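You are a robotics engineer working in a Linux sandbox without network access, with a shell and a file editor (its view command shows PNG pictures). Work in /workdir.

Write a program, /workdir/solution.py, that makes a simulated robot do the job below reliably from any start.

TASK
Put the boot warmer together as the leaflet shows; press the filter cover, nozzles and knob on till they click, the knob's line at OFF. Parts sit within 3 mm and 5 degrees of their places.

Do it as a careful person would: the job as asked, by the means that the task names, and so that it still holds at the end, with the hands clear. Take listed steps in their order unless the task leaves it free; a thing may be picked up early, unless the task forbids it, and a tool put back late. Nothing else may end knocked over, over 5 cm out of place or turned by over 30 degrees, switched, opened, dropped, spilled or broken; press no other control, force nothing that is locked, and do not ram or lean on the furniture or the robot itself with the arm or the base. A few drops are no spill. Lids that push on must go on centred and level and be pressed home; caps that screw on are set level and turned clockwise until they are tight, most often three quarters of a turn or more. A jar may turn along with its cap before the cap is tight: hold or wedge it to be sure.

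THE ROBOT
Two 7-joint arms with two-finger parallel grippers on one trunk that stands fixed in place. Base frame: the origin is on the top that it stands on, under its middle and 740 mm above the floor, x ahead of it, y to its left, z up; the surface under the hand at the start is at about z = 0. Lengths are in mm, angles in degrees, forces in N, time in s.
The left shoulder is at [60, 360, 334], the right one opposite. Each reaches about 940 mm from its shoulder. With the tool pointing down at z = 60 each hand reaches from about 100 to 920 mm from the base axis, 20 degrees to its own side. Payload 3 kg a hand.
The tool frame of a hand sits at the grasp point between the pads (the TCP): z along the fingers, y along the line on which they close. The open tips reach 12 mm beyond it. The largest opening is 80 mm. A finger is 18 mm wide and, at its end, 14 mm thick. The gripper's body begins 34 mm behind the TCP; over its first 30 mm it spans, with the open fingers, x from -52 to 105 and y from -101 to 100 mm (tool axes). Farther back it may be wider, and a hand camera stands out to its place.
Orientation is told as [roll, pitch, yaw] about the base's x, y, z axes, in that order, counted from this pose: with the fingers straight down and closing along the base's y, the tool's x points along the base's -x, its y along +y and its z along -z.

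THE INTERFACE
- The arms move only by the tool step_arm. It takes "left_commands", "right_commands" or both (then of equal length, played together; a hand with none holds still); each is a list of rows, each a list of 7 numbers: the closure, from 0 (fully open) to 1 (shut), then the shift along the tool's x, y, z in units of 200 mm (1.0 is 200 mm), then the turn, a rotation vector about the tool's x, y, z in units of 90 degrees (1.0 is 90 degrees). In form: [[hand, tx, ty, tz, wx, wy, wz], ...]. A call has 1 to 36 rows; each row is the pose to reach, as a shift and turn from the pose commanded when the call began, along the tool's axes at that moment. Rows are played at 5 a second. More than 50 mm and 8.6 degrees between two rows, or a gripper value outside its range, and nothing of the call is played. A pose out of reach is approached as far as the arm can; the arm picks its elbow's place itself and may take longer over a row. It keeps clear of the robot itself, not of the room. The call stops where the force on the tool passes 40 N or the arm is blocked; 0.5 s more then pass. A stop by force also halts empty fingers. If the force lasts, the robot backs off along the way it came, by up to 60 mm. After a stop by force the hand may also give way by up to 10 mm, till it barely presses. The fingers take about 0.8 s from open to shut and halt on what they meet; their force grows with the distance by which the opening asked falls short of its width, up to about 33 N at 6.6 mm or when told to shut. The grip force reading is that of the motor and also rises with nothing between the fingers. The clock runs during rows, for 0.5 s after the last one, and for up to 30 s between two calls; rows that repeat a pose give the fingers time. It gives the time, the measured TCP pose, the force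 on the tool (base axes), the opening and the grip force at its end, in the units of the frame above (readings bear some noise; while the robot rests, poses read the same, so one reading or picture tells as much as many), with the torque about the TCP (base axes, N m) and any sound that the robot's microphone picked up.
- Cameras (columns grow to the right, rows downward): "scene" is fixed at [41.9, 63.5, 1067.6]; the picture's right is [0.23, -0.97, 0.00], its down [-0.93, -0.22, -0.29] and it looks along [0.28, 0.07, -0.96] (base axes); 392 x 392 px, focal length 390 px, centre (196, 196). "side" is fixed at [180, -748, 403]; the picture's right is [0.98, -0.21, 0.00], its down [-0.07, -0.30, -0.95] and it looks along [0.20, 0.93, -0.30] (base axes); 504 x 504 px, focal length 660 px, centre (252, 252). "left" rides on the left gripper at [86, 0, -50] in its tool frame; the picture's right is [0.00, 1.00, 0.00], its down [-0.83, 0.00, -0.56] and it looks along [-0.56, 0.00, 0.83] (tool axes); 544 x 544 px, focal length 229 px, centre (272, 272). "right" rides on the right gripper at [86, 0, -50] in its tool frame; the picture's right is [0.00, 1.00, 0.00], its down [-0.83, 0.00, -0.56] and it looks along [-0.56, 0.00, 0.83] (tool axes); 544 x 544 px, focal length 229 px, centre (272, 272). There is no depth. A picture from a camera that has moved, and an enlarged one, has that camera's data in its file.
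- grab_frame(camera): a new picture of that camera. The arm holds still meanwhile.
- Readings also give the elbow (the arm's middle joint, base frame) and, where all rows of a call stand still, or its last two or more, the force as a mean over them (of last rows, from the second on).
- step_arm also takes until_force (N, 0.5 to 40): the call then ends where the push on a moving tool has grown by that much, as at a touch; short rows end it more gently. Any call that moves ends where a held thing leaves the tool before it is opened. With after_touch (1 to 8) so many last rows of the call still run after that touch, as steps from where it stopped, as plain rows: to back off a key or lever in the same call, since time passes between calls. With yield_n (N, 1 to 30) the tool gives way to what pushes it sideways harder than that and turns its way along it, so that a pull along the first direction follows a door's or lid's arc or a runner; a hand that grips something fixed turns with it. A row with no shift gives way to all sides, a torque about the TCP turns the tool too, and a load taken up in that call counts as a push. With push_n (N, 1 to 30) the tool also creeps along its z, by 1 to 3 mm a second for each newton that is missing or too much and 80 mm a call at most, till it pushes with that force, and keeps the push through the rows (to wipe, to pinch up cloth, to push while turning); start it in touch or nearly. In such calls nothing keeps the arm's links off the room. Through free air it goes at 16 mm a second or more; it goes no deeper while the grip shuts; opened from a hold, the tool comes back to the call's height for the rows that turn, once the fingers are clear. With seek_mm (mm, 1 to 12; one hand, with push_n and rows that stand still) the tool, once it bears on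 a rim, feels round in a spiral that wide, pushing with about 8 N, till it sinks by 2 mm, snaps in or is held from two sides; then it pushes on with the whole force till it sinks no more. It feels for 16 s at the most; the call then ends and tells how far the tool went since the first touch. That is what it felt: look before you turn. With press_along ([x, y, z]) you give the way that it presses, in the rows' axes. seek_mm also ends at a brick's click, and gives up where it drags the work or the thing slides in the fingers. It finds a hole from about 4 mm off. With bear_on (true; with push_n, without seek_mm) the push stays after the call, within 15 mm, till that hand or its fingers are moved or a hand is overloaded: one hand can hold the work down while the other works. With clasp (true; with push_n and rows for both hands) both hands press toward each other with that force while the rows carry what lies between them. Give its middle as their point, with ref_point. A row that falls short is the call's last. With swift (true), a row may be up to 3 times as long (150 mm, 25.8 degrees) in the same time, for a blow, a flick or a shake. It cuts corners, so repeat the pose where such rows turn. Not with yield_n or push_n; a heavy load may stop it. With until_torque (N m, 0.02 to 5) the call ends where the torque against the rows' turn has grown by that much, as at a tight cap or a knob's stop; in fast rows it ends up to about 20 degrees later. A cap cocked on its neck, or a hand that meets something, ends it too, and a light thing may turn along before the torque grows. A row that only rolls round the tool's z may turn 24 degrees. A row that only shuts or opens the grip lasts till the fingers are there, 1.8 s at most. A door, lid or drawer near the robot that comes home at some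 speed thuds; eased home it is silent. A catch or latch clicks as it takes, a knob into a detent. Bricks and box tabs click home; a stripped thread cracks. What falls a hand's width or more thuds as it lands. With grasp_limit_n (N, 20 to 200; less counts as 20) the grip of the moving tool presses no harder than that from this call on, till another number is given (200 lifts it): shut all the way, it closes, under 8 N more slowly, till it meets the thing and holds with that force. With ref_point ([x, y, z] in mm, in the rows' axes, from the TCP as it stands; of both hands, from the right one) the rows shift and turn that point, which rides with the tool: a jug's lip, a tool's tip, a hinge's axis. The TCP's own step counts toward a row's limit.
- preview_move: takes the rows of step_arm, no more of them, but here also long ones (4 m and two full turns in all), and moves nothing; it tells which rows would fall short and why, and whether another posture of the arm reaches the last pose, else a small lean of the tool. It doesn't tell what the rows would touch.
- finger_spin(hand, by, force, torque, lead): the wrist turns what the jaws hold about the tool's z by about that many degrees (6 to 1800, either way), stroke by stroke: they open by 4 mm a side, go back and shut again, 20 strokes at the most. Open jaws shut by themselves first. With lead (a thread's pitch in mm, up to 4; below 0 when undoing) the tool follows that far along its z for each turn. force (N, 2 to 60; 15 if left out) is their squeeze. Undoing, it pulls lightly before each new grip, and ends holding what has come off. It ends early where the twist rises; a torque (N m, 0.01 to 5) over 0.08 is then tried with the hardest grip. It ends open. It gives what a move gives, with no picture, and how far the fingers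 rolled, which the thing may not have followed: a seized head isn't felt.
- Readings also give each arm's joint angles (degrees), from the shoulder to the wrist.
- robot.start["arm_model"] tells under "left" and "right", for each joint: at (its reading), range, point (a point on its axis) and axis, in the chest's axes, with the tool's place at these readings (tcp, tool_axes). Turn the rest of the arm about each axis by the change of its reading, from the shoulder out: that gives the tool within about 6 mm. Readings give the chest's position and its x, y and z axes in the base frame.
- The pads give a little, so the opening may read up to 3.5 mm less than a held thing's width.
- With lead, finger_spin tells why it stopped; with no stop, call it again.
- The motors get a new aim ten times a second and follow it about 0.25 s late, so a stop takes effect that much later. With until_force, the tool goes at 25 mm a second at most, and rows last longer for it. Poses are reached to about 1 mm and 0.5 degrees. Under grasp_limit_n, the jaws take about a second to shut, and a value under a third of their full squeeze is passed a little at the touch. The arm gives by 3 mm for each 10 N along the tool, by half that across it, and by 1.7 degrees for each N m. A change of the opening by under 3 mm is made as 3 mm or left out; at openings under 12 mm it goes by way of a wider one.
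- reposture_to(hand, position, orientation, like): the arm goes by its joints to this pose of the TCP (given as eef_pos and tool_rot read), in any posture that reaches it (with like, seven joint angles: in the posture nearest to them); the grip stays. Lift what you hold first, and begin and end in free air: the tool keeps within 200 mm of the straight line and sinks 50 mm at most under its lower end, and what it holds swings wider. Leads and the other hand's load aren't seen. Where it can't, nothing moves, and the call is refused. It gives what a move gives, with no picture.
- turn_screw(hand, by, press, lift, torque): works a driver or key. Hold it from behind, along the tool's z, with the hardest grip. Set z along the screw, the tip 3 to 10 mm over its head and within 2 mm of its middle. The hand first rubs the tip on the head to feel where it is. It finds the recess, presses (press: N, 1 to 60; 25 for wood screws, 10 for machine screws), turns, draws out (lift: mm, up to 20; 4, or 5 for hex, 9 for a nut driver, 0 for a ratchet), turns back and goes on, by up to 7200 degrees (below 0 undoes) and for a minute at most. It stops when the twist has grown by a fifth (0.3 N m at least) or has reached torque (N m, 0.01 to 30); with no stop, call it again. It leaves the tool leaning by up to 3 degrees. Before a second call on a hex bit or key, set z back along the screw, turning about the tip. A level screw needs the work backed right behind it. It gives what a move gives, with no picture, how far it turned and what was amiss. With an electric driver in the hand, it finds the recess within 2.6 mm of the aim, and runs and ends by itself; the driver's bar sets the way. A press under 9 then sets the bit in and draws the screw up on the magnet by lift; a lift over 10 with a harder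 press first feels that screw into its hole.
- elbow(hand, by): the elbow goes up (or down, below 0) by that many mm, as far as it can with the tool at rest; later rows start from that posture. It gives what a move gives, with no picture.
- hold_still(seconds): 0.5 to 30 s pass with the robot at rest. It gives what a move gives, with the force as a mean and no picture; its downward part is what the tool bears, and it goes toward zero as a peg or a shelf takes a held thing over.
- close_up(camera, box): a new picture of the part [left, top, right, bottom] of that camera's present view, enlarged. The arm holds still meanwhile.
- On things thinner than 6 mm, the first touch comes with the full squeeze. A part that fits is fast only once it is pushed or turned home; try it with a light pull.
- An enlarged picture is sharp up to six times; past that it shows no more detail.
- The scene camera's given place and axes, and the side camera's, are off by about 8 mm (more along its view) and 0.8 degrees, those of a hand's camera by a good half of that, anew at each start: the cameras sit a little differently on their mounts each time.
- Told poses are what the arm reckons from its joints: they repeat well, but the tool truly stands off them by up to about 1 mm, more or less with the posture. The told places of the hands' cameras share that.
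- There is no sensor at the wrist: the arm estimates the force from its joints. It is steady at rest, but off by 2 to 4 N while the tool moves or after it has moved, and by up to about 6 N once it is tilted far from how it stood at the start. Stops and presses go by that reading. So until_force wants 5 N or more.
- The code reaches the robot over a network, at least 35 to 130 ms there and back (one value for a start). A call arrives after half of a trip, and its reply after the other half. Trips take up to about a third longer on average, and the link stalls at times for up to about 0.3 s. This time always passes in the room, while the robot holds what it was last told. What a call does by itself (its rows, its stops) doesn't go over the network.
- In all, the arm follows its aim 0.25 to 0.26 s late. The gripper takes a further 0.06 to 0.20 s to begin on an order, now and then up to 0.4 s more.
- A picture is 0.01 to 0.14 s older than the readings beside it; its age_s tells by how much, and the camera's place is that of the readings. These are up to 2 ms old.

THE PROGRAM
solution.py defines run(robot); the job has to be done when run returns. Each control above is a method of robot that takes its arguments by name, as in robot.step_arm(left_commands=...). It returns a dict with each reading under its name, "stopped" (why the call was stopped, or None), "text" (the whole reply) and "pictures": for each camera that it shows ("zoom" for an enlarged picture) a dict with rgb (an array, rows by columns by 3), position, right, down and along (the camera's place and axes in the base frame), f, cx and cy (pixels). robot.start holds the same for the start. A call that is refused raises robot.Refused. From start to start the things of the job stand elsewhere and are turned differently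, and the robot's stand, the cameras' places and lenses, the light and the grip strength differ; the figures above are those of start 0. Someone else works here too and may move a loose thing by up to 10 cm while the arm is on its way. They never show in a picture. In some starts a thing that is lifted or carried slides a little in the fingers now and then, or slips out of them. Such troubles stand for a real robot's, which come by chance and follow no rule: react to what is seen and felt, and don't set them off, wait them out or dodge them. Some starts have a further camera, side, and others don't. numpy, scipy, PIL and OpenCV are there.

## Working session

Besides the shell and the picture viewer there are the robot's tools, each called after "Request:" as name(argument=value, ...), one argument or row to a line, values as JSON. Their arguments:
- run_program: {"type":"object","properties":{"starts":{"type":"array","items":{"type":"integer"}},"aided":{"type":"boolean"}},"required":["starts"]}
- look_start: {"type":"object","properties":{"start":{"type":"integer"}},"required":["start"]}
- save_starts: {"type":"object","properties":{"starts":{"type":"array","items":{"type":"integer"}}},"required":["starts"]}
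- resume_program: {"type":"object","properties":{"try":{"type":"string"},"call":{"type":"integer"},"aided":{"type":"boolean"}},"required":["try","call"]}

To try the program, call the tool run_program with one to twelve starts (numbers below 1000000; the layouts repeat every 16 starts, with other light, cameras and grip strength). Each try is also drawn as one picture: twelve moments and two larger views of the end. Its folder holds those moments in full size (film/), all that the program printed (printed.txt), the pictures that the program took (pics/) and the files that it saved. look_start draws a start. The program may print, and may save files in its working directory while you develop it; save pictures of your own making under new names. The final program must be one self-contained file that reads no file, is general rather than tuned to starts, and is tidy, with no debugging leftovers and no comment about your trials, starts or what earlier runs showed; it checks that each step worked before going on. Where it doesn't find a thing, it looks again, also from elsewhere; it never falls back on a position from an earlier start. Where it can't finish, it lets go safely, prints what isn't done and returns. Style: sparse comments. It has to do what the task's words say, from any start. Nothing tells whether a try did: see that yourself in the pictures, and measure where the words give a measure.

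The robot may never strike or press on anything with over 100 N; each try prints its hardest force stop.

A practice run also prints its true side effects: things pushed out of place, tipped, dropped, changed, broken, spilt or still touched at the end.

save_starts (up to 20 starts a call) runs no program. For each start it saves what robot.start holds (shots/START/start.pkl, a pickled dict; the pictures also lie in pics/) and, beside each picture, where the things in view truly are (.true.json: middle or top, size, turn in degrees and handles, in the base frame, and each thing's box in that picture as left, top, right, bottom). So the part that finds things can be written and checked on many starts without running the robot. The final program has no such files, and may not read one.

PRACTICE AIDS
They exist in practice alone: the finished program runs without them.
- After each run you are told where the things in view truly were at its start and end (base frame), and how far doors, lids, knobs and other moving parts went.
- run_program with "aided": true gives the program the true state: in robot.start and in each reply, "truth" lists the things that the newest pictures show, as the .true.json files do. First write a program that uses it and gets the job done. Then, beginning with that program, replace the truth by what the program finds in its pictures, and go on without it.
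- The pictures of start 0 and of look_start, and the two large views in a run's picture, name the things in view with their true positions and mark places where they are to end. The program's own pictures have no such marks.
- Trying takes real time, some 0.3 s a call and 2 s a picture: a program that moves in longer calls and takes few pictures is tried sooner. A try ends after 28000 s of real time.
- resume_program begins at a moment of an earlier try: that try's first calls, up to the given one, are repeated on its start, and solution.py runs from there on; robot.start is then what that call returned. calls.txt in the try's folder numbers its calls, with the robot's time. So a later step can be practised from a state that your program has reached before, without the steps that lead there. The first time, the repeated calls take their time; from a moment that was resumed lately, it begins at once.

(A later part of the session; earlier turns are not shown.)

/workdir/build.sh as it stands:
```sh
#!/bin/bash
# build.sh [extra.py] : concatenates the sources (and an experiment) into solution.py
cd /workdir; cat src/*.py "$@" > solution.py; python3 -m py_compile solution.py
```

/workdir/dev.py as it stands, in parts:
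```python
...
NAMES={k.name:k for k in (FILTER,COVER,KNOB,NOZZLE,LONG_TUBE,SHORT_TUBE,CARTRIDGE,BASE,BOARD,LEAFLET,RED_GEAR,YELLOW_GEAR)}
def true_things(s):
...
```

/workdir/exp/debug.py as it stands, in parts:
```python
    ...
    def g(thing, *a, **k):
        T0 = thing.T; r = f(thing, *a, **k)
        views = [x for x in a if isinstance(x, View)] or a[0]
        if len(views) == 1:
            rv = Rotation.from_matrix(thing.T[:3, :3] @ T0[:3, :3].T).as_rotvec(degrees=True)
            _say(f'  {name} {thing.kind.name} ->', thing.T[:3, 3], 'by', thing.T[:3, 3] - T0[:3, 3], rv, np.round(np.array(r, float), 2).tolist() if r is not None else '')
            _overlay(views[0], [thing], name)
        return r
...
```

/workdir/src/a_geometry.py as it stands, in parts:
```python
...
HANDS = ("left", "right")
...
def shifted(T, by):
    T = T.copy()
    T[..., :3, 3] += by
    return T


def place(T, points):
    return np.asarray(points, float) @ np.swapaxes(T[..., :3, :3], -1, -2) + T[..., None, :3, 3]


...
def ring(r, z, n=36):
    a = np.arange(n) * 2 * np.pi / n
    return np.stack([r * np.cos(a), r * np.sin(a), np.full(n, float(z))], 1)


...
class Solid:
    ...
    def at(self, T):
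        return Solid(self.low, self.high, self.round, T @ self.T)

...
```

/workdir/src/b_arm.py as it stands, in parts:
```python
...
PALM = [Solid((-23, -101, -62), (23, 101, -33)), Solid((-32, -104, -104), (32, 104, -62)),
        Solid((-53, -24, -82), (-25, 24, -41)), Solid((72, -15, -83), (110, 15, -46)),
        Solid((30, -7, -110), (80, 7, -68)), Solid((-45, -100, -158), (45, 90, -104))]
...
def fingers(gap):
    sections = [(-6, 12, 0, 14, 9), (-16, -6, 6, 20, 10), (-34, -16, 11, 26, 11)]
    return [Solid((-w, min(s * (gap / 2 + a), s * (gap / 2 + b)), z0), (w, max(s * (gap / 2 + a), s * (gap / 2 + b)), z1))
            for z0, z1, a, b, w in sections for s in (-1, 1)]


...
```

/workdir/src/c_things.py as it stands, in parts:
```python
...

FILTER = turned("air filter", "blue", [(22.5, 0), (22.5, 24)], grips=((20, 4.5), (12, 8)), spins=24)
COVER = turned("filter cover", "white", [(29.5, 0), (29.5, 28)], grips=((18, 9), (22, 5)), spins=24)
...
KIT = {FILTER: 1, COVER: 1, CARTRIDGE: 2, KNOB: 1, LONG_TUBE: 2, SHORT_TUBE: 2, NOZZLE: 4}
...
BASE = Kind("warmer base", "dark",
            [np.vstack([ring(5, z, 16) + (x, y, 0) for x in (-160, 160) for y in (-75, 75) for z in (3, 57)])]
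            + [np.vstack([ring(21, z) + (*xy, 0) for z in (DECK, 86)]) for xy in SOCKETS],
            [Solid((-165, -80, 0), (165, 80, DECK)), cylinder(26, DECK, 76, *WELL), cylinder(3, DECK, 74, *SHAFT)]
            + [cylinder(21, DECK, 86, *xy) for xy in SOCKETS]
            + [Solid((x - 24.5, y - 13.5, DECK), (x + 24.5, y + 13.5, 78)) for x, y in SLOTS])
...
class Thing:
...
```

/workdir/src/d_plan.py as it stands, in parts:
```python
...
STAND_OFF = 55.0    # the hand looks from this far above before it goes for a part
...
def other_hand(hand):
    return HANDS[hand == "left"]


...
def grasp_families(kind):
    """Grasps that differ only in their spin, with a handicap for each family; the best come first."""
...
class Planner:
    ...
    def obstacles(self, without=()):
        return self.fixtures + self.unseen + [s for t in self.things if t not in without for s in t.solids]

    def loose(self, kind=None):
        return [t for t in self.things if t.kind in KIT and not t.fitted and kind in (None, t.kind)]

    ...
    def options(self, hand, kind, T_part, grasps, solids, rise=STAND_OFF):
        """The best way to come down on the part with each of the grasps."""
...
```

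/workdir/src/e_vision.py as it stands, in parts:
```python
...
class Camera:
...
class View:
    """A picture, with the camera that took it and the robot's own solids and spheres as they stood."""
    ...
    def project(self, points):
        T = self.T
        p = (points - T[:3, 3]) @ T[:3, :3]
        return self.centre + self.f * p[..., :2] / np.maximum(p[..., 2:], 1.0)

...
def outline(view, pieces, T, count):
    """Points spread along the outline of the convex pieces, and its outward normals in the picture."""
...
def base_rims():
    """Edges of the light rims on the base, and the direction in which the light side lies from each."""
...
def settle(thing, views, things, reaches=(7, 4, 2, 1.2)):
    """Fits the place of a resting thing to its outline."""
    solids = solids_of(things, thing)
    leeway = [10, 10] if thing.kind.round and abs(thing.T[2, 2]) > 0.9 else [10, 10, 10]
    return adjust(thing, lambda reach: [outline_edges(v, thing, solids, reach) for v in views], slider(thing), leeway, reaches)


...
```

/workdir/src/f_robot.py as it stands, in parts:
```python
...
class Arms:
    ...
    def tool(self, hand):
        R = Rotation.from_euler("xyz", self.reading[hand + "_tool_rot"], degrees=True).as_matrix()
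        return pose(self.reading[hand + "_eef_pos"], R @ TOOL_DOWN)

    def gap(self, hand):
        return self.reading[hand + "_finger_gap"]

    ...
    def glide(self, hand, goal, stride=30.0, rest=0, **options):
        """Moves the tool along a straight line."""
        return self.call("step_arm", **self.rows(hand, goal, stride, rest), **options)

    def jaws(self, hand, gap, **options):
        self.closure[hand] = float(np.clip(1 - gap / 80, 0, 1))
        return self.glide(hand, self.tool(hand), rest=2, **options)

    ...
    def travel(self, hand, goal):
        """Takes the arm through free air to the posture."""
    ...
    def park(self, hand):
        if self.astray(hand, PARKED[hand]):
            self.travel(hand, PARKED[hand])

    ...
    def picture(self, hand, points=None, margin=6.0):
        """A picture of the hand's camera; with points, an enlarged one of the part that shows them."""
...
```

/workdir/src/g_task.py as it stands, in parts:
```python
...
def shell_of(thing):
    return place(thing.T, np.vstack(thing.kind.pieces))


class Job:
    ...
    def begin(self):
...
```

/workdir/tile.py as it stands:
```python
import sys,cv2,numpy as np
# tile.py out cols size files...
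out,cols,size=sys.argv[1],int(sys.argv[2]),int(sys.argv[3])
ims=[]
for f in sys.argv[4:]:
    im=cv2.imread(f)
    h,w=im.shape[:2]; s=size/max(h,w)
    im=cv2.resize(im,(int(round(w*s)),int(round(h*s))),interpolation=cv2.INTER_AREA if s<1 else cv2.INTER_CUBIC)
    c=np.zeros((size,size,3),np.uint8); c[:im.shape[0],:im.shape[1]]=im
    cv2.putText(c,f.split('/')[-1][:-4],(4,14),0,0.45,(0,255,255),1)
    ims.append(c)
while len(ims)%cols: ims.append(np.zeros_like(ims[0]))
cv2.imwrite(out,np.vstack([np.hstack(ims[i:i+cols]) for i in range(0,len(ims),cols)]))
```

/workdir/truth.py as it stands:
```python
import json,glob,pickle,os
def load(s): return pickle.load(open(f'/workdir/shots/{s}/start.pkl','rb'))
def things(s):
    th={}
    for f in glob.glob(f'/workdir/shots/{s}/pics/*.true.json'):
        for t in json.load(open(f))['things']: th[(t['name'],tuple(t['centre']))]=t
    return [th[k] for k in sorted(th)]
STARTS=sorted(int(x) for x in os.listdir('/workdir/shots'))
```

View /tmp/t.png

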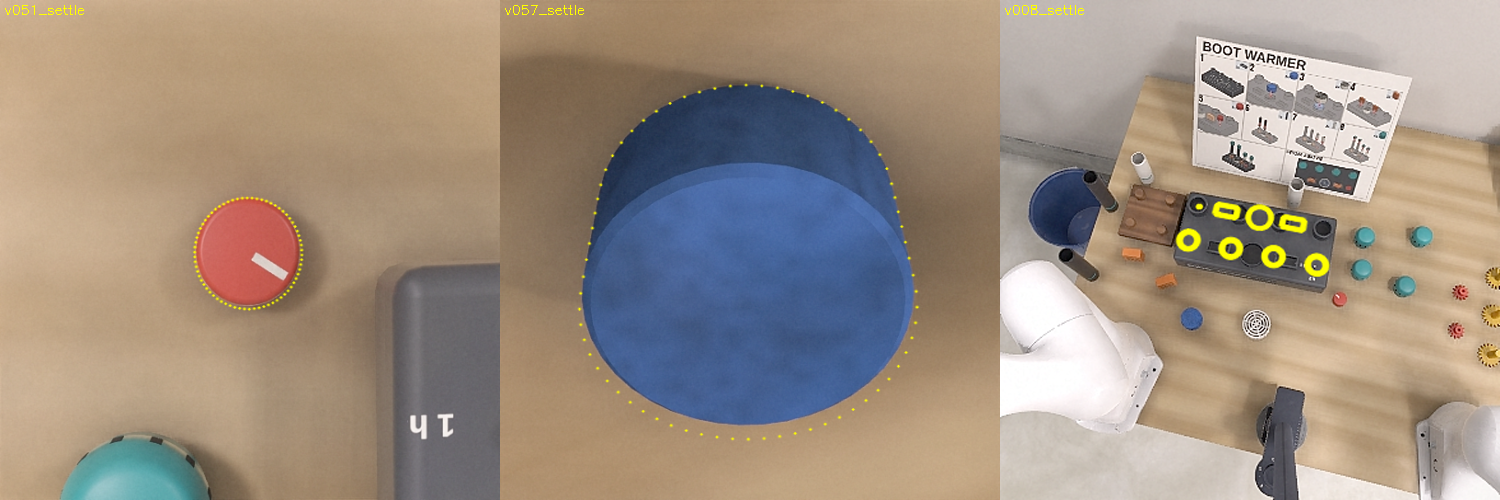

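```bash
cd /workdir; python3 - <<'E'
import json,glob
for f in sorted(glob.glob('shots/0/pics/*scene.true.json')):
    d=json.load(open(f))
    for t in (d if isinstance(d,list) else d.get('things',d)):
        print({k:v for k,v in t.items() if k!='box'})
E
cat runs/024_start0/pics/068_zoom.json; cat dev.py; tail -5 runs/024_start0/calls.txt | cut -c1-250
```

```text
{'name': 'warmer base', 'centre': [362.0, 135.0, 43.0], 'size': [330.0, 163.0, 86.0], 'yaw': -88.0, 'tilt': 0, 'foot_top_z': [0.0, 86.0]}
{'name': 'long tube', 'centre': [215.0, 473.0, 80.0], 'size': [32.0, 32.0, 160.0], 'yaw': -73.0, 'tilt': 0, 'foot_top_z': [0.0, 160.0]}
{'name': 'long tube', 'centre': [380.0, 480.0, 80.0], 'size': [32.0, 32.0, 160.0], 'yaw': -34.0, 'tilt': 0, 'foot_top_z': [0.0, 160.0]}
{'name': 'short tube', 'centre': [467.0, 420.0, 50.0], 'size': [32.0, 32.0, 100.0], 'yaw': -5.0, 'tilt': 0, 'foot_top_z': [0.0, 100.0]}
{'name': 'short tube', 'centre': [485.0, 74.0, 50.0], 'size': [32.0, 32.0, 100.0], 'yaw': 74.0, 'tilt': 0, 'foot_top_z': [0.0, 100.0]}
{'name': 'charcoal cartridge', 'centre': [233.0, 304.0, 21.0], 'size': [40.0, 18.0, 42.0], 'yaw': 122.0, 'tilt': 0, 'foot_top_z': [0.0, 42.0]}
{'name': 'charcoal cartridge', 'centre': [275.0, 390.0, 21.0], 'size': [40.0, 18.0, 42.0], 'yaw': -83.0, 'tilt': 0, 'foot_top_z': [0.0, 42.0]}
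{'name': 'air filter', 'centre': [169.0, 231.0, 12.0], 'size': [45.0, 45.0, 24.0], 'yaw': 66.0, 'tilt': 0, 'foot_top_z': [0.0, 24.0]}
{'name': 'nozzle', 'centre': [355.0, -102.0, 21.0], 'size': [44.0, 44.0, 42.0], 'yaw': 13.0, 'tilt': 0, 'foot_top_z': [0.0, 42.0]}
{'name': 'nozzle', 'centre': [339.0, -199.0, 21.0], 'size': [44.0, 44.0, 42.0], 'yaw': 8.0, 'tilt': 0, 'foot_top_z': [0.0, 42.0]}
{'name': 'nozzle', 'centre': [429.0, -97.0, 21.0], 'size': [44.0, 44.0, 42.0], 'yaw': -107.0, 'tilt': 0, 'foot_top_z': [0.0, 42.0]}
{'name': 'nozzle', 'centre': [460.0, -220.0, 21.0], 'size': [44.0, 44.0, 42.0], 'yaw': 50.0, 'tilt': 0, 'foot_top_z': [0.0, 42.0]}
{'name': 'filter cover', 'centre': [188.0, 94.0, 14.0], 'size': [59.0, 59.0, 28.0], 'yaw': 146.0, 'tilt': 0, 'foot_top_z': [0.0, 28.0]}
{'name': 'timer knob', 'centre': [282.0, -69.0, 10.0], 'size': [30.0, 30.0, 20.0], 'yaw': -32.0, 'tilt': 0, 'foot_top_z': [0.0, 20.0]}
{'name': 'leaflet', 'centre': [617.0, 115.0, 133.0], 'size': [420.0, 193.0, 265.0], 'yaw': -90.0, 'tilt': 0, 'foot_top_z': [0.0, 265.0]}
{'name': 'peg board', 'centre': [378.0, 380.0, 18.0], 'size': [125.0, 125.0, 36.0], 'yaw': -90.0, 'tilt': 0, 'foot_top_z': [0.0, 36.0]}
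{"position": [244.2, 188.1, 133.0], "right": [-0.4989, -0.8666, 0.0019], "down": [-0.7152, 0.413, 0.5639], "along": [-0.4894, 0.28, -0.8259], "f": 1174.5, "cx": 267.6, "cy": 260.5, "age_s": 0.045}import glob,sys,time
from truth import *
exec(compile(''.join(open(f).read() for f in sorted(glob.glob('/workdir/src/*.py'))),'src','exec'))
np.set_printoptions(precision=1,suppress=True,linewidth=200)
RED_GEAR = turned('small gear', 'red', [(16, 0), (16, 10), (6, 20)]); YELLOW_GEAR = turned('large gear', 'yellow', [(24, 0), (24, 10)], [(7, 10), (7, 46)])
NAMES={k.name:k for k in (FILTER,COVER,KNOB,NOZZLE,LONG_TUBE,SHORT_TUBE,CARTRIDGE,BASE,BOARD,LEAFLET,RED_GEAR,YELLOW_GEAR)}
def true_things(s):
    out=[]; seen=[]
    for ss in STARTS:
        if ss%16!=s%16: continue
        for t in things(ss):
            if t['name'] not in NAMES or any(n==t['name'] and np.linalg.norm(np.subtract(c,t['centre']))<9 for n,c in seen): continue
            seen.append((t['name'],t['centre']))
            k=NAMES[t['name']]; c=np.array(t['centre']); R=turn(Z,t['yaw'])
            if t['tilt']==90: R=R@turn(Y,90); T=pose(c-R@k.middle,R)
            elif k is LEAFLET: T=pose([*(c-R@[0,96,0])[:2],0],R)
            elif k is BASE: T=pose([*(c-R@[0,1.5,0])[:2],0],R)
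            else: T=pose([*c[:2],t['foot_top_z'][0]],R)
            out.append(Thing(k,T))
    return out
56 74.0 s step_arm
57 74.0 s close_up
58 74.9 s step_arm
59 77.5 s step_arm
60 79.8 s step_arm
```

```bash
cd /workdir; cat > exp/shapes.py <<'E'


def run(robot):
    import pickle
    job = Job(robot); job.begin(); arms, plan = job.arms, job.plan
    out = []
    for kind in KIT:
        done = 0
        for part in plan.loose(kind):
            if done >= 3: break
            for tilt in (0, 30, 45):
                grasps = [g for _, g in grasp_families(kind) if g[0].tilt == tilt]
                if not grasps: continue
                opts = [o for h in HANDS for o in plan.options(h, kind, part.T, grasps[0], plan.obstacles((part,)))]
                if not opts: continue
                o = min(opts, key=lambda o: o.cost)
                try:
                    arms.park(other_hand(o.hand)); arms.jaws(o.hand, o.grasp.gap); arms.travel(o.hand, o.q_above)
                except Trouble as e:
                    continue
                arms.glide(o.hand, shifted(part.T @ o.grasp.T, STAND_OFF * Z), rest=2)
                v = arms.picture(o.hand, shell_of(part), 15)
                out.append(dict(kind=kind.name, T=part.T, rgb=np.uint8(v.rgb), told=v.told, f=v.f, centre=v.centre, error=v.camera.error, wood=v.camera.wood, tool=arms.tool(o.hand), gap=arms.gap(o.hand)))
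                done += 1
    pickle.dump(out, open('shapes.pkl', 'wb'))
E
./build.sh exp/shapes.py
```

```text
(no output)
```

Request:
run_program(
  starts=[2,4],
)

```text
start 2: the program ran to its end; ended at 247 s after 185 calls; force stops 0; side effects: none; picture: runs/025_start2/film.png
truly, at the start (base frame, mm): warmer base middle [360.0, 215.0, 43.0], turned -90.0 degrees; long tube middle [478.0, 468.0, 80.0], turned -31.0 degrees; long tube middle [277.0, 420.0, 80.0], turned -14.0 degrees; short tube middle [479.0, 279.0, 50.0], turned -77.0 degrees; short tube middle [184.0, 357.0, 50.0], turned 84.0 degrees; charcoal cartridge middle [208.0, 452.0, 21.0], turned 48.0 degrees; charcoal cartridge middle [547.0, 499.0, 21.0], turned -6.0 degrees; air filter middle [88.0, 101.0, 12.0], turned -6.0 degrees; nozzle middle [293.0, -6.0, 21.0], turned -153.0 degrees; nozzle middle [339.0, -107.0, 21.0], turned -94.0 degrees; nozzle middle [475.0, -31.0, 21.0], turned 148.0 degrees; nozzle middle [504.0, -130.0, 21.0], turned -45.0 degrees; filter cover middle [164.0, 224.0, 14.0], turned -177.0 degrees; timer knob middle [242.0, -81.0, 10.0], turned 125.0 degrees; leaflet middle [624.0, 208.0, 133.0], turned -90.0 degrees; peg board middle [378.0, 480.0, 18.0], turned -90.0 degrees
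truly, at the end (base frame, mm): warmer base middle [360.0, 215.0, 43.0], turned -90.0 degrees; long tube middle [478.0, 468.0, 80.0], turned -31.0 degrees; long tube middle [277.0, 420.0, 80.0], turned -14.0 degrees; short tube middle [479.0, 279.0, 50.0], turned -77.0 degrees; short tube middle [184.0, 357.0, 50.0], turned 84.0 degrees; charcoal cartridge middle [208.0, 452.0, 21.0], turned 48.0 degrees; charcoal cartridge middle [547.0, 499.0, 21.0], turned -6.0 degrees; air filter middle [88.0, 101.0, 12.0], turned -6.0 degrees; nozzle middle [293.0, -6.0, 21.0], turned -153.0 degrees; nozzle middle [339.0, -107.0, 21.0], turned -94.0 degrees; nozzle middle [475.0, -31.0, 21.0], turned 148.0 degrees; nozzle middle [504.0, -130.0, 21.0], turned -45.0 degrees; filter cover middle [164.0, 224.0, 14.0], turned -177.0 degrees; timer knob middle [242.0, -81.0, 10.0], turned 125.0 degrees; small gear middle [358.0, -223.0, 10.0], turned -79.0 degrees; small gear middle [273.0, -223.0, 10.0], turned -90.0 degrees

start 4: the program ran to its end; ended at 281 s after 203 calls; force stops 0; side effects: none; picture: runs/025_start4/film.png
truly, at the start (base frame, mm): warmer base middle [371.0, 233.0, 43.0], turned -91.0 degrees; long tube middle [167.0, 440.0, 80.0], turned 10.0 degrees; long tube middle [352.0, 582.0, 80.0], turned 124.0 degrees; short tube middle [244.0, 377.0, 50.0], turned -100.0 degrees; short tube middle [240.0, 439.0, 50.0], turned -67.0 degrees; charcoal cartridge middle [530.0, 552.0, 21.0], turned -110.0 degrees; charcoal cartridge middle [254.0, 516.0, 21.0], turned -158.0 degrees; air filter middle [183.0, 247.0, 12.0], turned 27.0 degrees; nozzle middle [324.0, 0.0, 21.0], turned 81.0 degrees; nozzle middle [297.0, -110.0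, 21.0], turned 78.0 degrees; nozzle middle [407.0, 5.0, 21.0], turned 36.0 degrees; nozzle middle [496.0, -109.0, 21.0], turned -96.0 degrees; filter cover middle [167.0, 159.0, 14.0], turned 17.0 degrees; timer knob middle [150.0, 65.0, 10.0], turned 161.0 degrees; leaflet middle [584.0, 273.0, 133.0], turned -87.0 degrees
truly, at the end (base frame, mm): warmer base middle [371.0, 233.0, 43.0], turned -91.0 degrees; long tube middle [167.0, 440.0, 80.0], turned 10.0 degrees; long tube middle [352.0, 582.0, 80.0], turned 124.0 degrees; short tube middle [244.0, 377.0, 50.0], turned -100.0 degrees; short tube middle [240.0, 439.0, 50.0], turned -67.0 degrees; charcoal cartridge middle [530.0, 552.0, 21.0], turned -110.0 degrees; charcoal cartridge middle [254.0, 516.0, 21.0], turned -158.0 degrees; air filter middle [183.0, 247.0, 12.0], turned 27.0 degrees; nozzle middle [324.0, 0.0, 21.0], turned 81.0 degrees; nozzle middle [297.0, -110.0, 21.0], turned 78.0 degrees; nozzle middle [407.0, 5.0, 21.0], turned 36.0 degrees; nozzle middle [496.0, -109.0, 21.0], turned -96.0 degrees; filter cover middle [167.0, 159.0, 14.0], turned 17.0 degrees; timer knob middle [150.0, 65.0, 10.0], turned 161.0 degrees; small gear middle [358.0, -223.0, 10.0], turned -79.0 degrees; small gear middle [273.0, -223.0, 10.0], turned -90.0 degrees
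```

```bash
cd /workdir; export OMP_NUM_THREADS=1; cat > t_shape.py <<'E'
from dev import *
import pickle
def load(s):
    out=[]
    for d in pickle.load(open(f'runs/025_start{s}/shapes.pkl','rb')):
        cam=Camera(); cam.error=d['error']; cam.wood=d['wood']
        T=d['told']
        v=View(dict(rgb=d['rgb'],position=T[:3,3],right=T[:3,0],down=T[:3,1],along=T[:3,2],f=d['f'],cx=d['centre'][0],cy=d['centre'][1]),cam,[x.at(d['tool']) for x in fingers(d['gap'])+PALM[:2]])
        out.append((s,Thing(NAMES[d['kind']],d['T']),v))
    return out
def overlay(view,things,name):
    im=np.ascontiguousarray(np.clip(255*(view.rgb/255)**0.75,0,255).astype(np.uint8))
    for th in things:
        pts=base_rims()[0] if th.kind is BASE else outline(view,th.kind.pieces,th.T,70)[0]
        for u in view.project(place(th.T,pts)):
            if abs(u).max()<3000: cv2.circle(im,tuple(((u-.5)*16).astype(int).tolist()),18,(255,255,0),-1,cv2.LINE_AA,4)
    cv2.imwrite(name,im[...,::-1])
DATA=load(2)+load(4)
if __name__=='__main__':
  for i,(s,th,v) in enumerate(DATA):
    tr=min([t for t in true_things(s) if t.kind is th.kind],key=lambda t:np.linalg.norm(t.middle-th.middle))
    m0=th.middle; r=settle(th,[v],[],(6,3,1.5,1,.7))
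    print(i,s,th.kind.name,'before',(m0-tr.middle)[:2],'after',(th.middle-tr.middle)[:2],round(r[0],2),r[1])
    overlay(v,[th],f'/tmp/s{i:02d}.png')
E
python3 t_shape.py; python3 tile.py /tmp/t.png 5 380 /tmp/s0*.png /tmp/s1*.png
```

```text
0 2 air filter before [ 1.6 -0.4] after [ 0.1 -1. ] 0.47 33
1 2 air filter before [ 1.6 -0.4] after [-1.5 -2.2] 0.44 31
2 2 filter cover before [ 1.4 -1.1] after [ 2.6 -1.1] 0.39 27
3 2 filter cover before [ 1.4 -1.1] after [-2.2  0.1] 0.37 26
4 2 filter cover before [ 1.4 -1.1] after [0.9 2. ] 0.49 34
5 2 timer knob before [ 1.2 -0.8] after [-0.2 -0.3] 0.4 28
6 2 timer knob before [ 1.2 -0.8] after [2.  0.6] 0.49 34
7 2 long tube before [ 1.1 -1.2] after [-1.9  0.1] 0.19 31
8 2 long tube before [ 1.1 -1.2] after [-2.2 -0.8] 0.62 99
9 2 long tube before [ 0.7 -1.5] after [-1.  -0.8] 0.24 39
10 2 long tube before [ 0.7 -1.5] after [-2.1 -0.7] 0.44 70
11 2 long tube before [ 0.7 -1.5] after [-1.7 -2. ] 0.49 79
12 2 short tube before [ 0.7 -0.9] after [ 1.2 -0.2] 0.52 83
13 2 short tube before [ 0.7 -0.9] after [-0.3 -0.2] 0.49 78
14 2 short tube before [ 0.7 -0.9] after [1.3 1.6] 0.68 108
15 2 nozzle before [0.8 1.6] after [ 1.1 -0.2] 0.44 40
16 2 nozzle before [0.8 1.6] after [0.1 1.6] 0.41 36
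17 2 nozzle before [0.8 1.6] after [-0.8 -1.3] 0.71 60
18 4 air filter before [-0.2 -1.5] after [-0.3 -2.1] 0.56 39
19 4 air filter before [-0.2 -1.5] after [-2.4 -0.8] 0.51 36
20 4 air filter before [-0.2 -1.5] after [-3.5 -0.8] 0.69 48
21 4 filter cover before [-0.2 -1.2] after [ 1.4 -3.2] 0.41 29
22 4 filter cover before [-0.2 -1.2] after [-3.4  1.1] 0.51 36
23 4 filter cover before [-0.2 -1.2] after [-3.2  0.4] 0.89 62
24 4 charcoal cartridge before [-1.2 -1.8] after [-2.2 -1.3] 0.57 40
25 4 charcoal cartridge before [-1.2 -1.8] after [-3. -3.] 0.59 41
26 4 timer knob before [0.1 0.1] after [ 1.5 -0.5] 0.41 29
27 4 timer knob before [0.1 0.1] after [-1.8  2.8] 0.4 28
28 4 long tube before [-0.5 -1.2] after [-3.4 -0.2] 0.47 75
29 4 long tube before [-0.5 -1.2] after [-3.8 -1.1] 0.41 66
30 4 long tube before [-0.5 -1.2] after [-3.4 -1. ] 0.46 73
31 4 short tube before [-0.2 -1.8] after [ 1.7 -2.3] 0.5 80
32 4 short tube before [-0.2 -1.8] after [-2.   1.5] 0.68 109
33 4 short tube before [-0.2 -1.8] after [-1.6  1.8] 0.82 132
34 4 nozzle before [-0.4  0.3] after [-0.5  1.7] 0.38 35
35 4 nozzle before [-0.4  0.3] after [-0.1  3.2] 0.5 44
36 4 nozzle before [-0.4  0.3] after [-0.3  2.9] 0.74 63
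```

View /tmp/t.png

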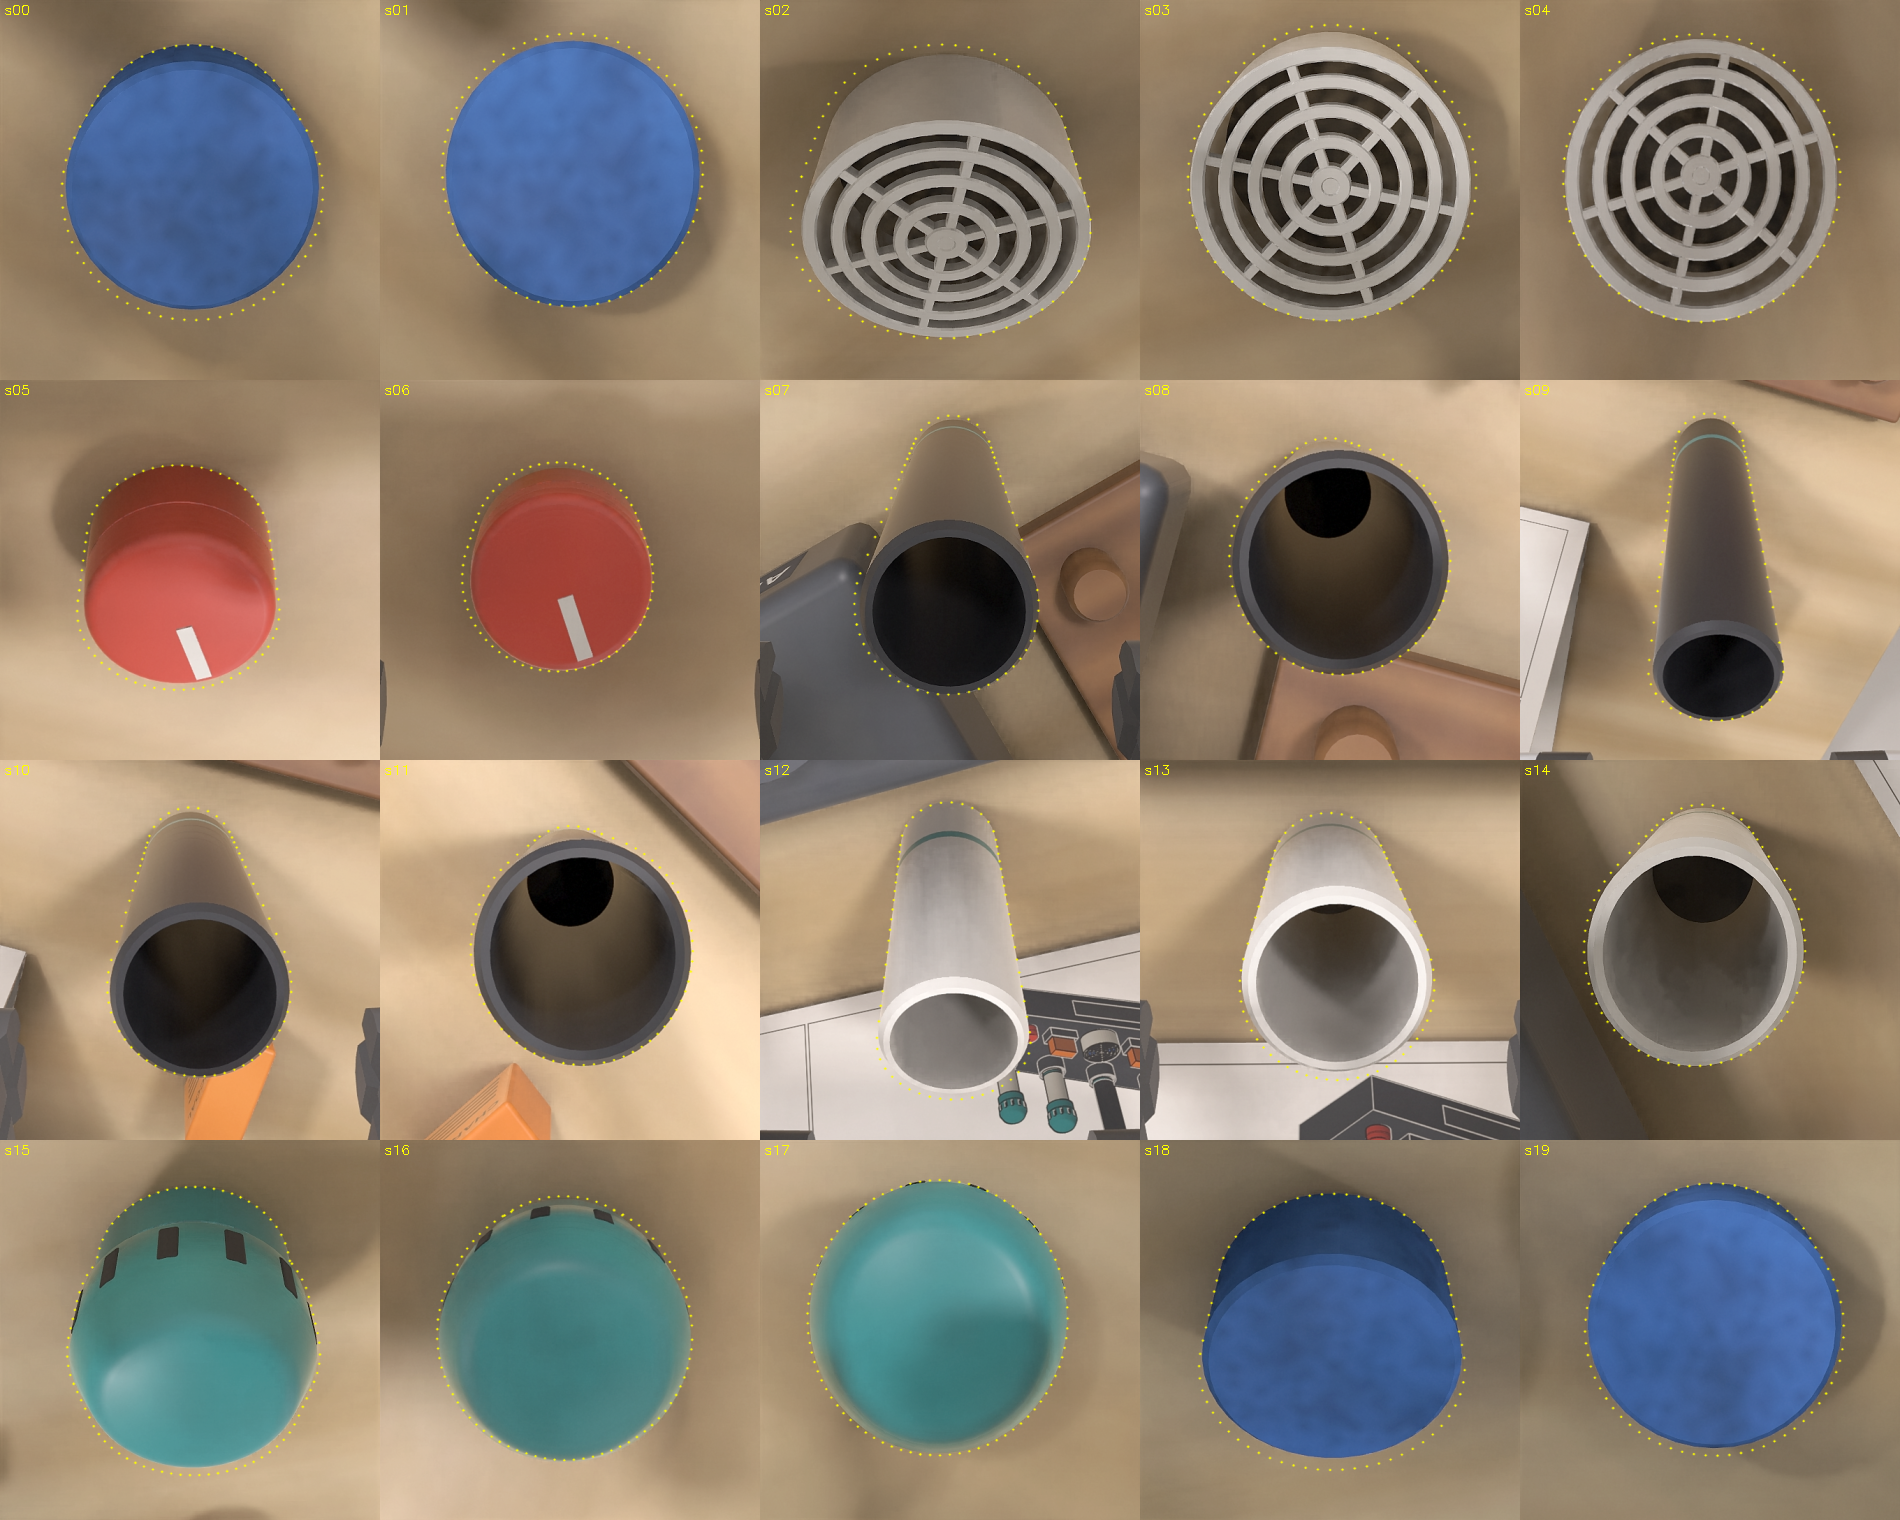

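```bash
cd /workdir; python3 - <<'E'
import re
s=open('src/c_things.py').read()
s=s.replace('''[np.vstack([ring(5, z, 16) + (x, y, 0) for x in (-160, 160) for y in (-75, 75) for z in (3, 57)])]''','''[np.vstack([ring(r, z, 16) + (x, y, 0) for x in (-160, 160) for y in (-75, 75) for r, z in ((1, 0), (5, 3), (5, 57))])]''')
s=s.replace('''[(22.5, 0), (22.5, 24)]''','''[(21.5, 0), (22.5, 1), (22.5, 23), (21.5, 24)]''')
open('src/c_things.py','w').write(s)
E
./build.sh exp/shapes.py
```

```text
(no output)
```

Request:
run_program(
  starts=[2,4],
)

```text
start 2: the program ran to its end; ended at 258 s after 194 calls; force stops 0; side effects: none; picture: runs/026_start2/film.png
truly, at the start (base frame, mm): warmer base middle [360.0, 215.0, 43.0], turned -90.0 degrees; long tube middle [478.0, 468.0, 80.0], turned -31.0 degrees; long tube middle [277.0, 420.0, 80.0], turned -14.0 degrees; short tube middle [479.0, 279.0, 50.0], turned -77.0 degrees; short tube middle [184.0, 357.0, 50.0], turned 84.0 degrees; charcoal cartridge middle [208.0, 452.0, 21.0], turned 48.0 degrees; charcoal cartridge middle [547.0, 499.0, 21.0], turned -6.0 degrees; air filter middle [88.0, 101.0, 12.0], turned -6.0 degrees; nozzle middle [293.0, -6.0, 21.0], turned -153.0 degrees; nozzle middle [339.0, -107.0, 21.0], turned -94.0 degrees; nozzle middle [475.0, -31.0, 21.0], turned 148.0 degrees; nozzle middle [504.0, -130.0, 21.0], turned -45.0 degrees; filter cover middle [164.0, 224.0, 14.0], turned -177.0 degrees; timer knob middle [242.0, -81.0, 10.0], turned 125.0 degrees; leaflet middle [624.0, 208.0, 133.0], turned -90.0 degrees; peg board middle [378.0, 480.0, 18.0], turned -90.0 degrees
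truly, at the end (base frame, mm): warmer base middle [360.0, 215.0, 43.0], turned -90.0 degrees; long tube middle [478.0, 468.0, 80.0], turned -31.0 degrees; long tube middle [277.0, 420.0, 80.0], turned -14.0 degrees; short tube middle [479.0, 279.0, 50.0], turned -77.0 degrees; short tube middle [184.0, 357.0, 50.0], turned 84.0 degrees; charcoal cartridge middle [208.0, 452.0, 21.0], turned 48.0 degrees; charcoal cartridge middle [547.0, 499.0, 21.0], turned -6.0 degrees; air filter middle [88.0, 101.0, 12.0], turned -6.0 degrees; nozzle middle [293.0, -6.0, 21.0], turned -153.0 degrees; nozzle middle [339.0, -107.0, 21.0], turned -94.0 degrees; nozzle middle [475.0, -31.0, 21.0], turned 148.0 degrees; nozzle middle [504.0, -130.0, 21.0], turned -45.0 degrees; filter cover middle [164.0, 224.0, 14.0], turned -177.0 degrees; timer knob middle [242.0, -81.0, 10.0], turned 125.0 degrees; small gear middle [358.0, -223.0, 10.0], turned -79.0 degrees; small gear middle [273.0, -223.0, 10.0], turned -90.0 degrees

start 4: the program ran to its end; ended at 303 s after 216 calls; force stops 0; side effects: none; picture: runs/026_start4/film.png
truly, at the start (base frame, mm): warmer base middle [371.0, 233.0, 43.0], turned -91.0 degrees; long tube middle [167.0, 440.0, 80.0], turned 10.0 degrees; long tube middle [352.0, 582.0, 80.0], turned 124.0 degrees; short tube middle [244.0, 377.0, 50.0], turned -100.0 degrees; short tube middle [240.0, 439.0, 50.0], turned -67.0 degrees; charcoal cartridge middle [530.0, 552.0, 21.0], turned -110.0 degrees; charcoal cartridge middle [254.0, 516.0, 21.0], turned -158.0 degrees; air filter middle [183.0, 247.0, 12.0], turned 27.0 degrees; nozzle middle [324.0, 0.0, 21.0], turned 81.0 degrees; nozzle middle [297.0, -110.0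, 21.0], turned 78.0 degrees; nozzle middle [407.0, 5.0, 21.0], turned 36.0 degrees; nozzle middle [496.0, -109.0, 21.0], turned -96.0 degrees; filter cover middle [167.0, 159.0, 14.0], turned 17.0 degrees; timer knob middle [150.0, 65.0, 10.0], turned 161.0 degrees; leaflet middle [584.0, 273.0, 133.0], turned -87.0 degrees
truly, at the end (base frame, mm): warmer base middle [371.0, 233.0, 43.0], turned -91.0 degrees; long tube middle [167.0, 440.0, 80.0], turned 10.0 degrees; long tube middle [352.0, 582.0, 80.0], turned 124.0 degrees; short tube middle [244.0, 377.0, 50.0], turned -100.0 degrees; short tube middle [240.0, 439.0, 50.0], turned -67.0 degrees; charcoal cartridge middle [530.0, 552.0, 21.0], turned -110.0 degrees; charcoal cartridge middle [254.0, 516.0, 21.0], turned -158.0 degrees; air filter middle [183.0, 247.0, 12.0], turned 27.0 degrees; nozzle middle [324.0, 0.0, 21.0], turned 81.0 degrees; nozzle middle [297.0, -110.0, 21.0], turned 78.0 degrees; nozzle middle [407.0, 5.0, 21.0], turned 36.0 degrees; nozzle middle [496.0, -109.0, 21.0], turned -96.0 degrees; filter cover middle [167.0, 159.0, 14.0], turned 17.0 degrees; timer knob middle [150.0, 65.0, 10.0], turned 161.0 degrees; small gear middle [358.0, -223.0, 10.0], turned -79.0 degrees; small gear middle [273.0, -223.0, 10.0], turned -90.0 degrees
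```

```bash
cd /workdir; export OMP_NUM_THREADS=1; sed -i 's/025_start/026_start/' t_shape.py; rm /tmp/s??.png; python3 t_shape.py; python3 tile.py /tmp/t.png 6 300 /tmp/s2*.png /tmp/s3*.png
```

```text
0 2 air filter before [ 0.6 -0.9] after [ 0.4 -1.1] 1.0 70
1 2 air filter before [ 0.6 -0.9] after [ 0.3 -1.2] 1.0 70
2 2 filter cover before [ 0.6 -0.6] after [ 0.4 -0.1] 0.77 54
3 2 filter cover before [ 0.6 -0.6] after [ 0.1 -1. ] 0.9 63
4 2 filter cover before [ 0.6 -0.6] after [-0.3 -0.1] 1.0 70
5 2 charcoal cartridge before [ 0.6 -0.2] after [ 1.3 -0.3] 0.84 59
6 2 timer knob before [ 1.  -1.4] after [-1.1 -0.5] 0.9 63
7 2 timer knob before [ 1.  -1.4] after [-0.1 -0.1] 0.8 56
8 2 long tube before [ 0.6 -1.6] after [ 0.1 -0.9] 0.22 35
9 2 long tube before [ 0.6 -1.6] after [-0.  -0.6] 0.86 138
10 2 long tube before [0.7 0.3] after [1.3 0.1] 0.32 51
11 2 long tube before [0.7 0.3] after [ 0.2 -0.6] 0.51 81
12 2 long tube before [0.7 0.3] after [ 0.1 -0.3] 0.86 138
13 2 short tube before [ 0.8 -0.5] after [ 1.1 -0.7] 0.59 94
14 2 short tube before [ 0.8 -0.5] after [ 0.3 -0.5] 0.62 99
15 2 short tube before [ 0.8 -0.5] after [ 0.4 -0.2] 1.0 160
16 2 nozzle before [ 0.7 -0.9] after [-0.3 -1.1] 0.84 75
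17 2 nozzle before [ 0.7 -0.9] after [-0.4 -0.9] 0.78 68
18 2 nozzle before [ 0.8 -0.3] after [ 0.2 -0.6] 0.81 73
19 2 nozzle before [ 0.8 -0.3] after [ 0.1 -0.5] 0.61 54
20 2 nozzle before [ 0.8 -0.3] after [ 0.4 -0.8] 0.91 77
21 4 air filter before [-1.1 -1.8] after [ 1.2 -2.4] 1.0 70
22 4 air filter before [-1.1 -1.8] after [-2.3 -1.2] 1.0 70
23 4 filter cover before [-1.2 -0.9] after [-1.6 -2.6] 0.83 58
24 4 filter cover before [-1.2 -0.9] after [-1.8  0.1] 0.6 42
25 4 filter cover before [-1.2 -0.9] after [-1.3 -0.5] 0.5 35
26 4 charcoal cartridge before [-1.1 -0.7] after [-1.9 -1. ] 0.83 58
27 4 charcoal cartridge before [-1.1 -0.7] after [-2.1 -1.5] 0.93 65
28 4 timer knob before [-1.4 -0.2] after [ 1.9 -0.2] 0.91 64
29 4 timer knob before [-1.4 -0.2] after [-0.9  1.6] 0.6 42
30 4 long tube before [-1.4 -0.4] after [-1.4 -0.1] 0.64 102
31 4 long tube before [-1.4 -0.4] after [-2.2 -0.3] 0.52 84
32 4 long tube before [-1.4 -0.4] after [-2.1 -0.2] 0.6 96
33 4 short tube before [-1.2 -1.4] after [-2.3 -0.6] 0.92 148
34 4 short tube before [-1.2 -1.4] after [-1.9 -1.3] 0.99 158
35 4 short tube before [-1.2 -1.3] after [ 1.2 -2. ] 0.82 131
36 4 short tube before [-1.2 -1.3] after [-1.4  0.5] 0.86 137
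37 4 short tube before [-1.2 -1.3] after [-1.4 -0.2] 0.9 144
38 4 nozzle before [-0.4 -0.9] after [-1.5  1.9] 0.81 73
39 4 nozzle before [-0.4 -0.9] after [0.6 1.6] 0.77 68
40 4 nozzle before [-0.4 -0.9] after [0.4 2.2] 0.96 82
```

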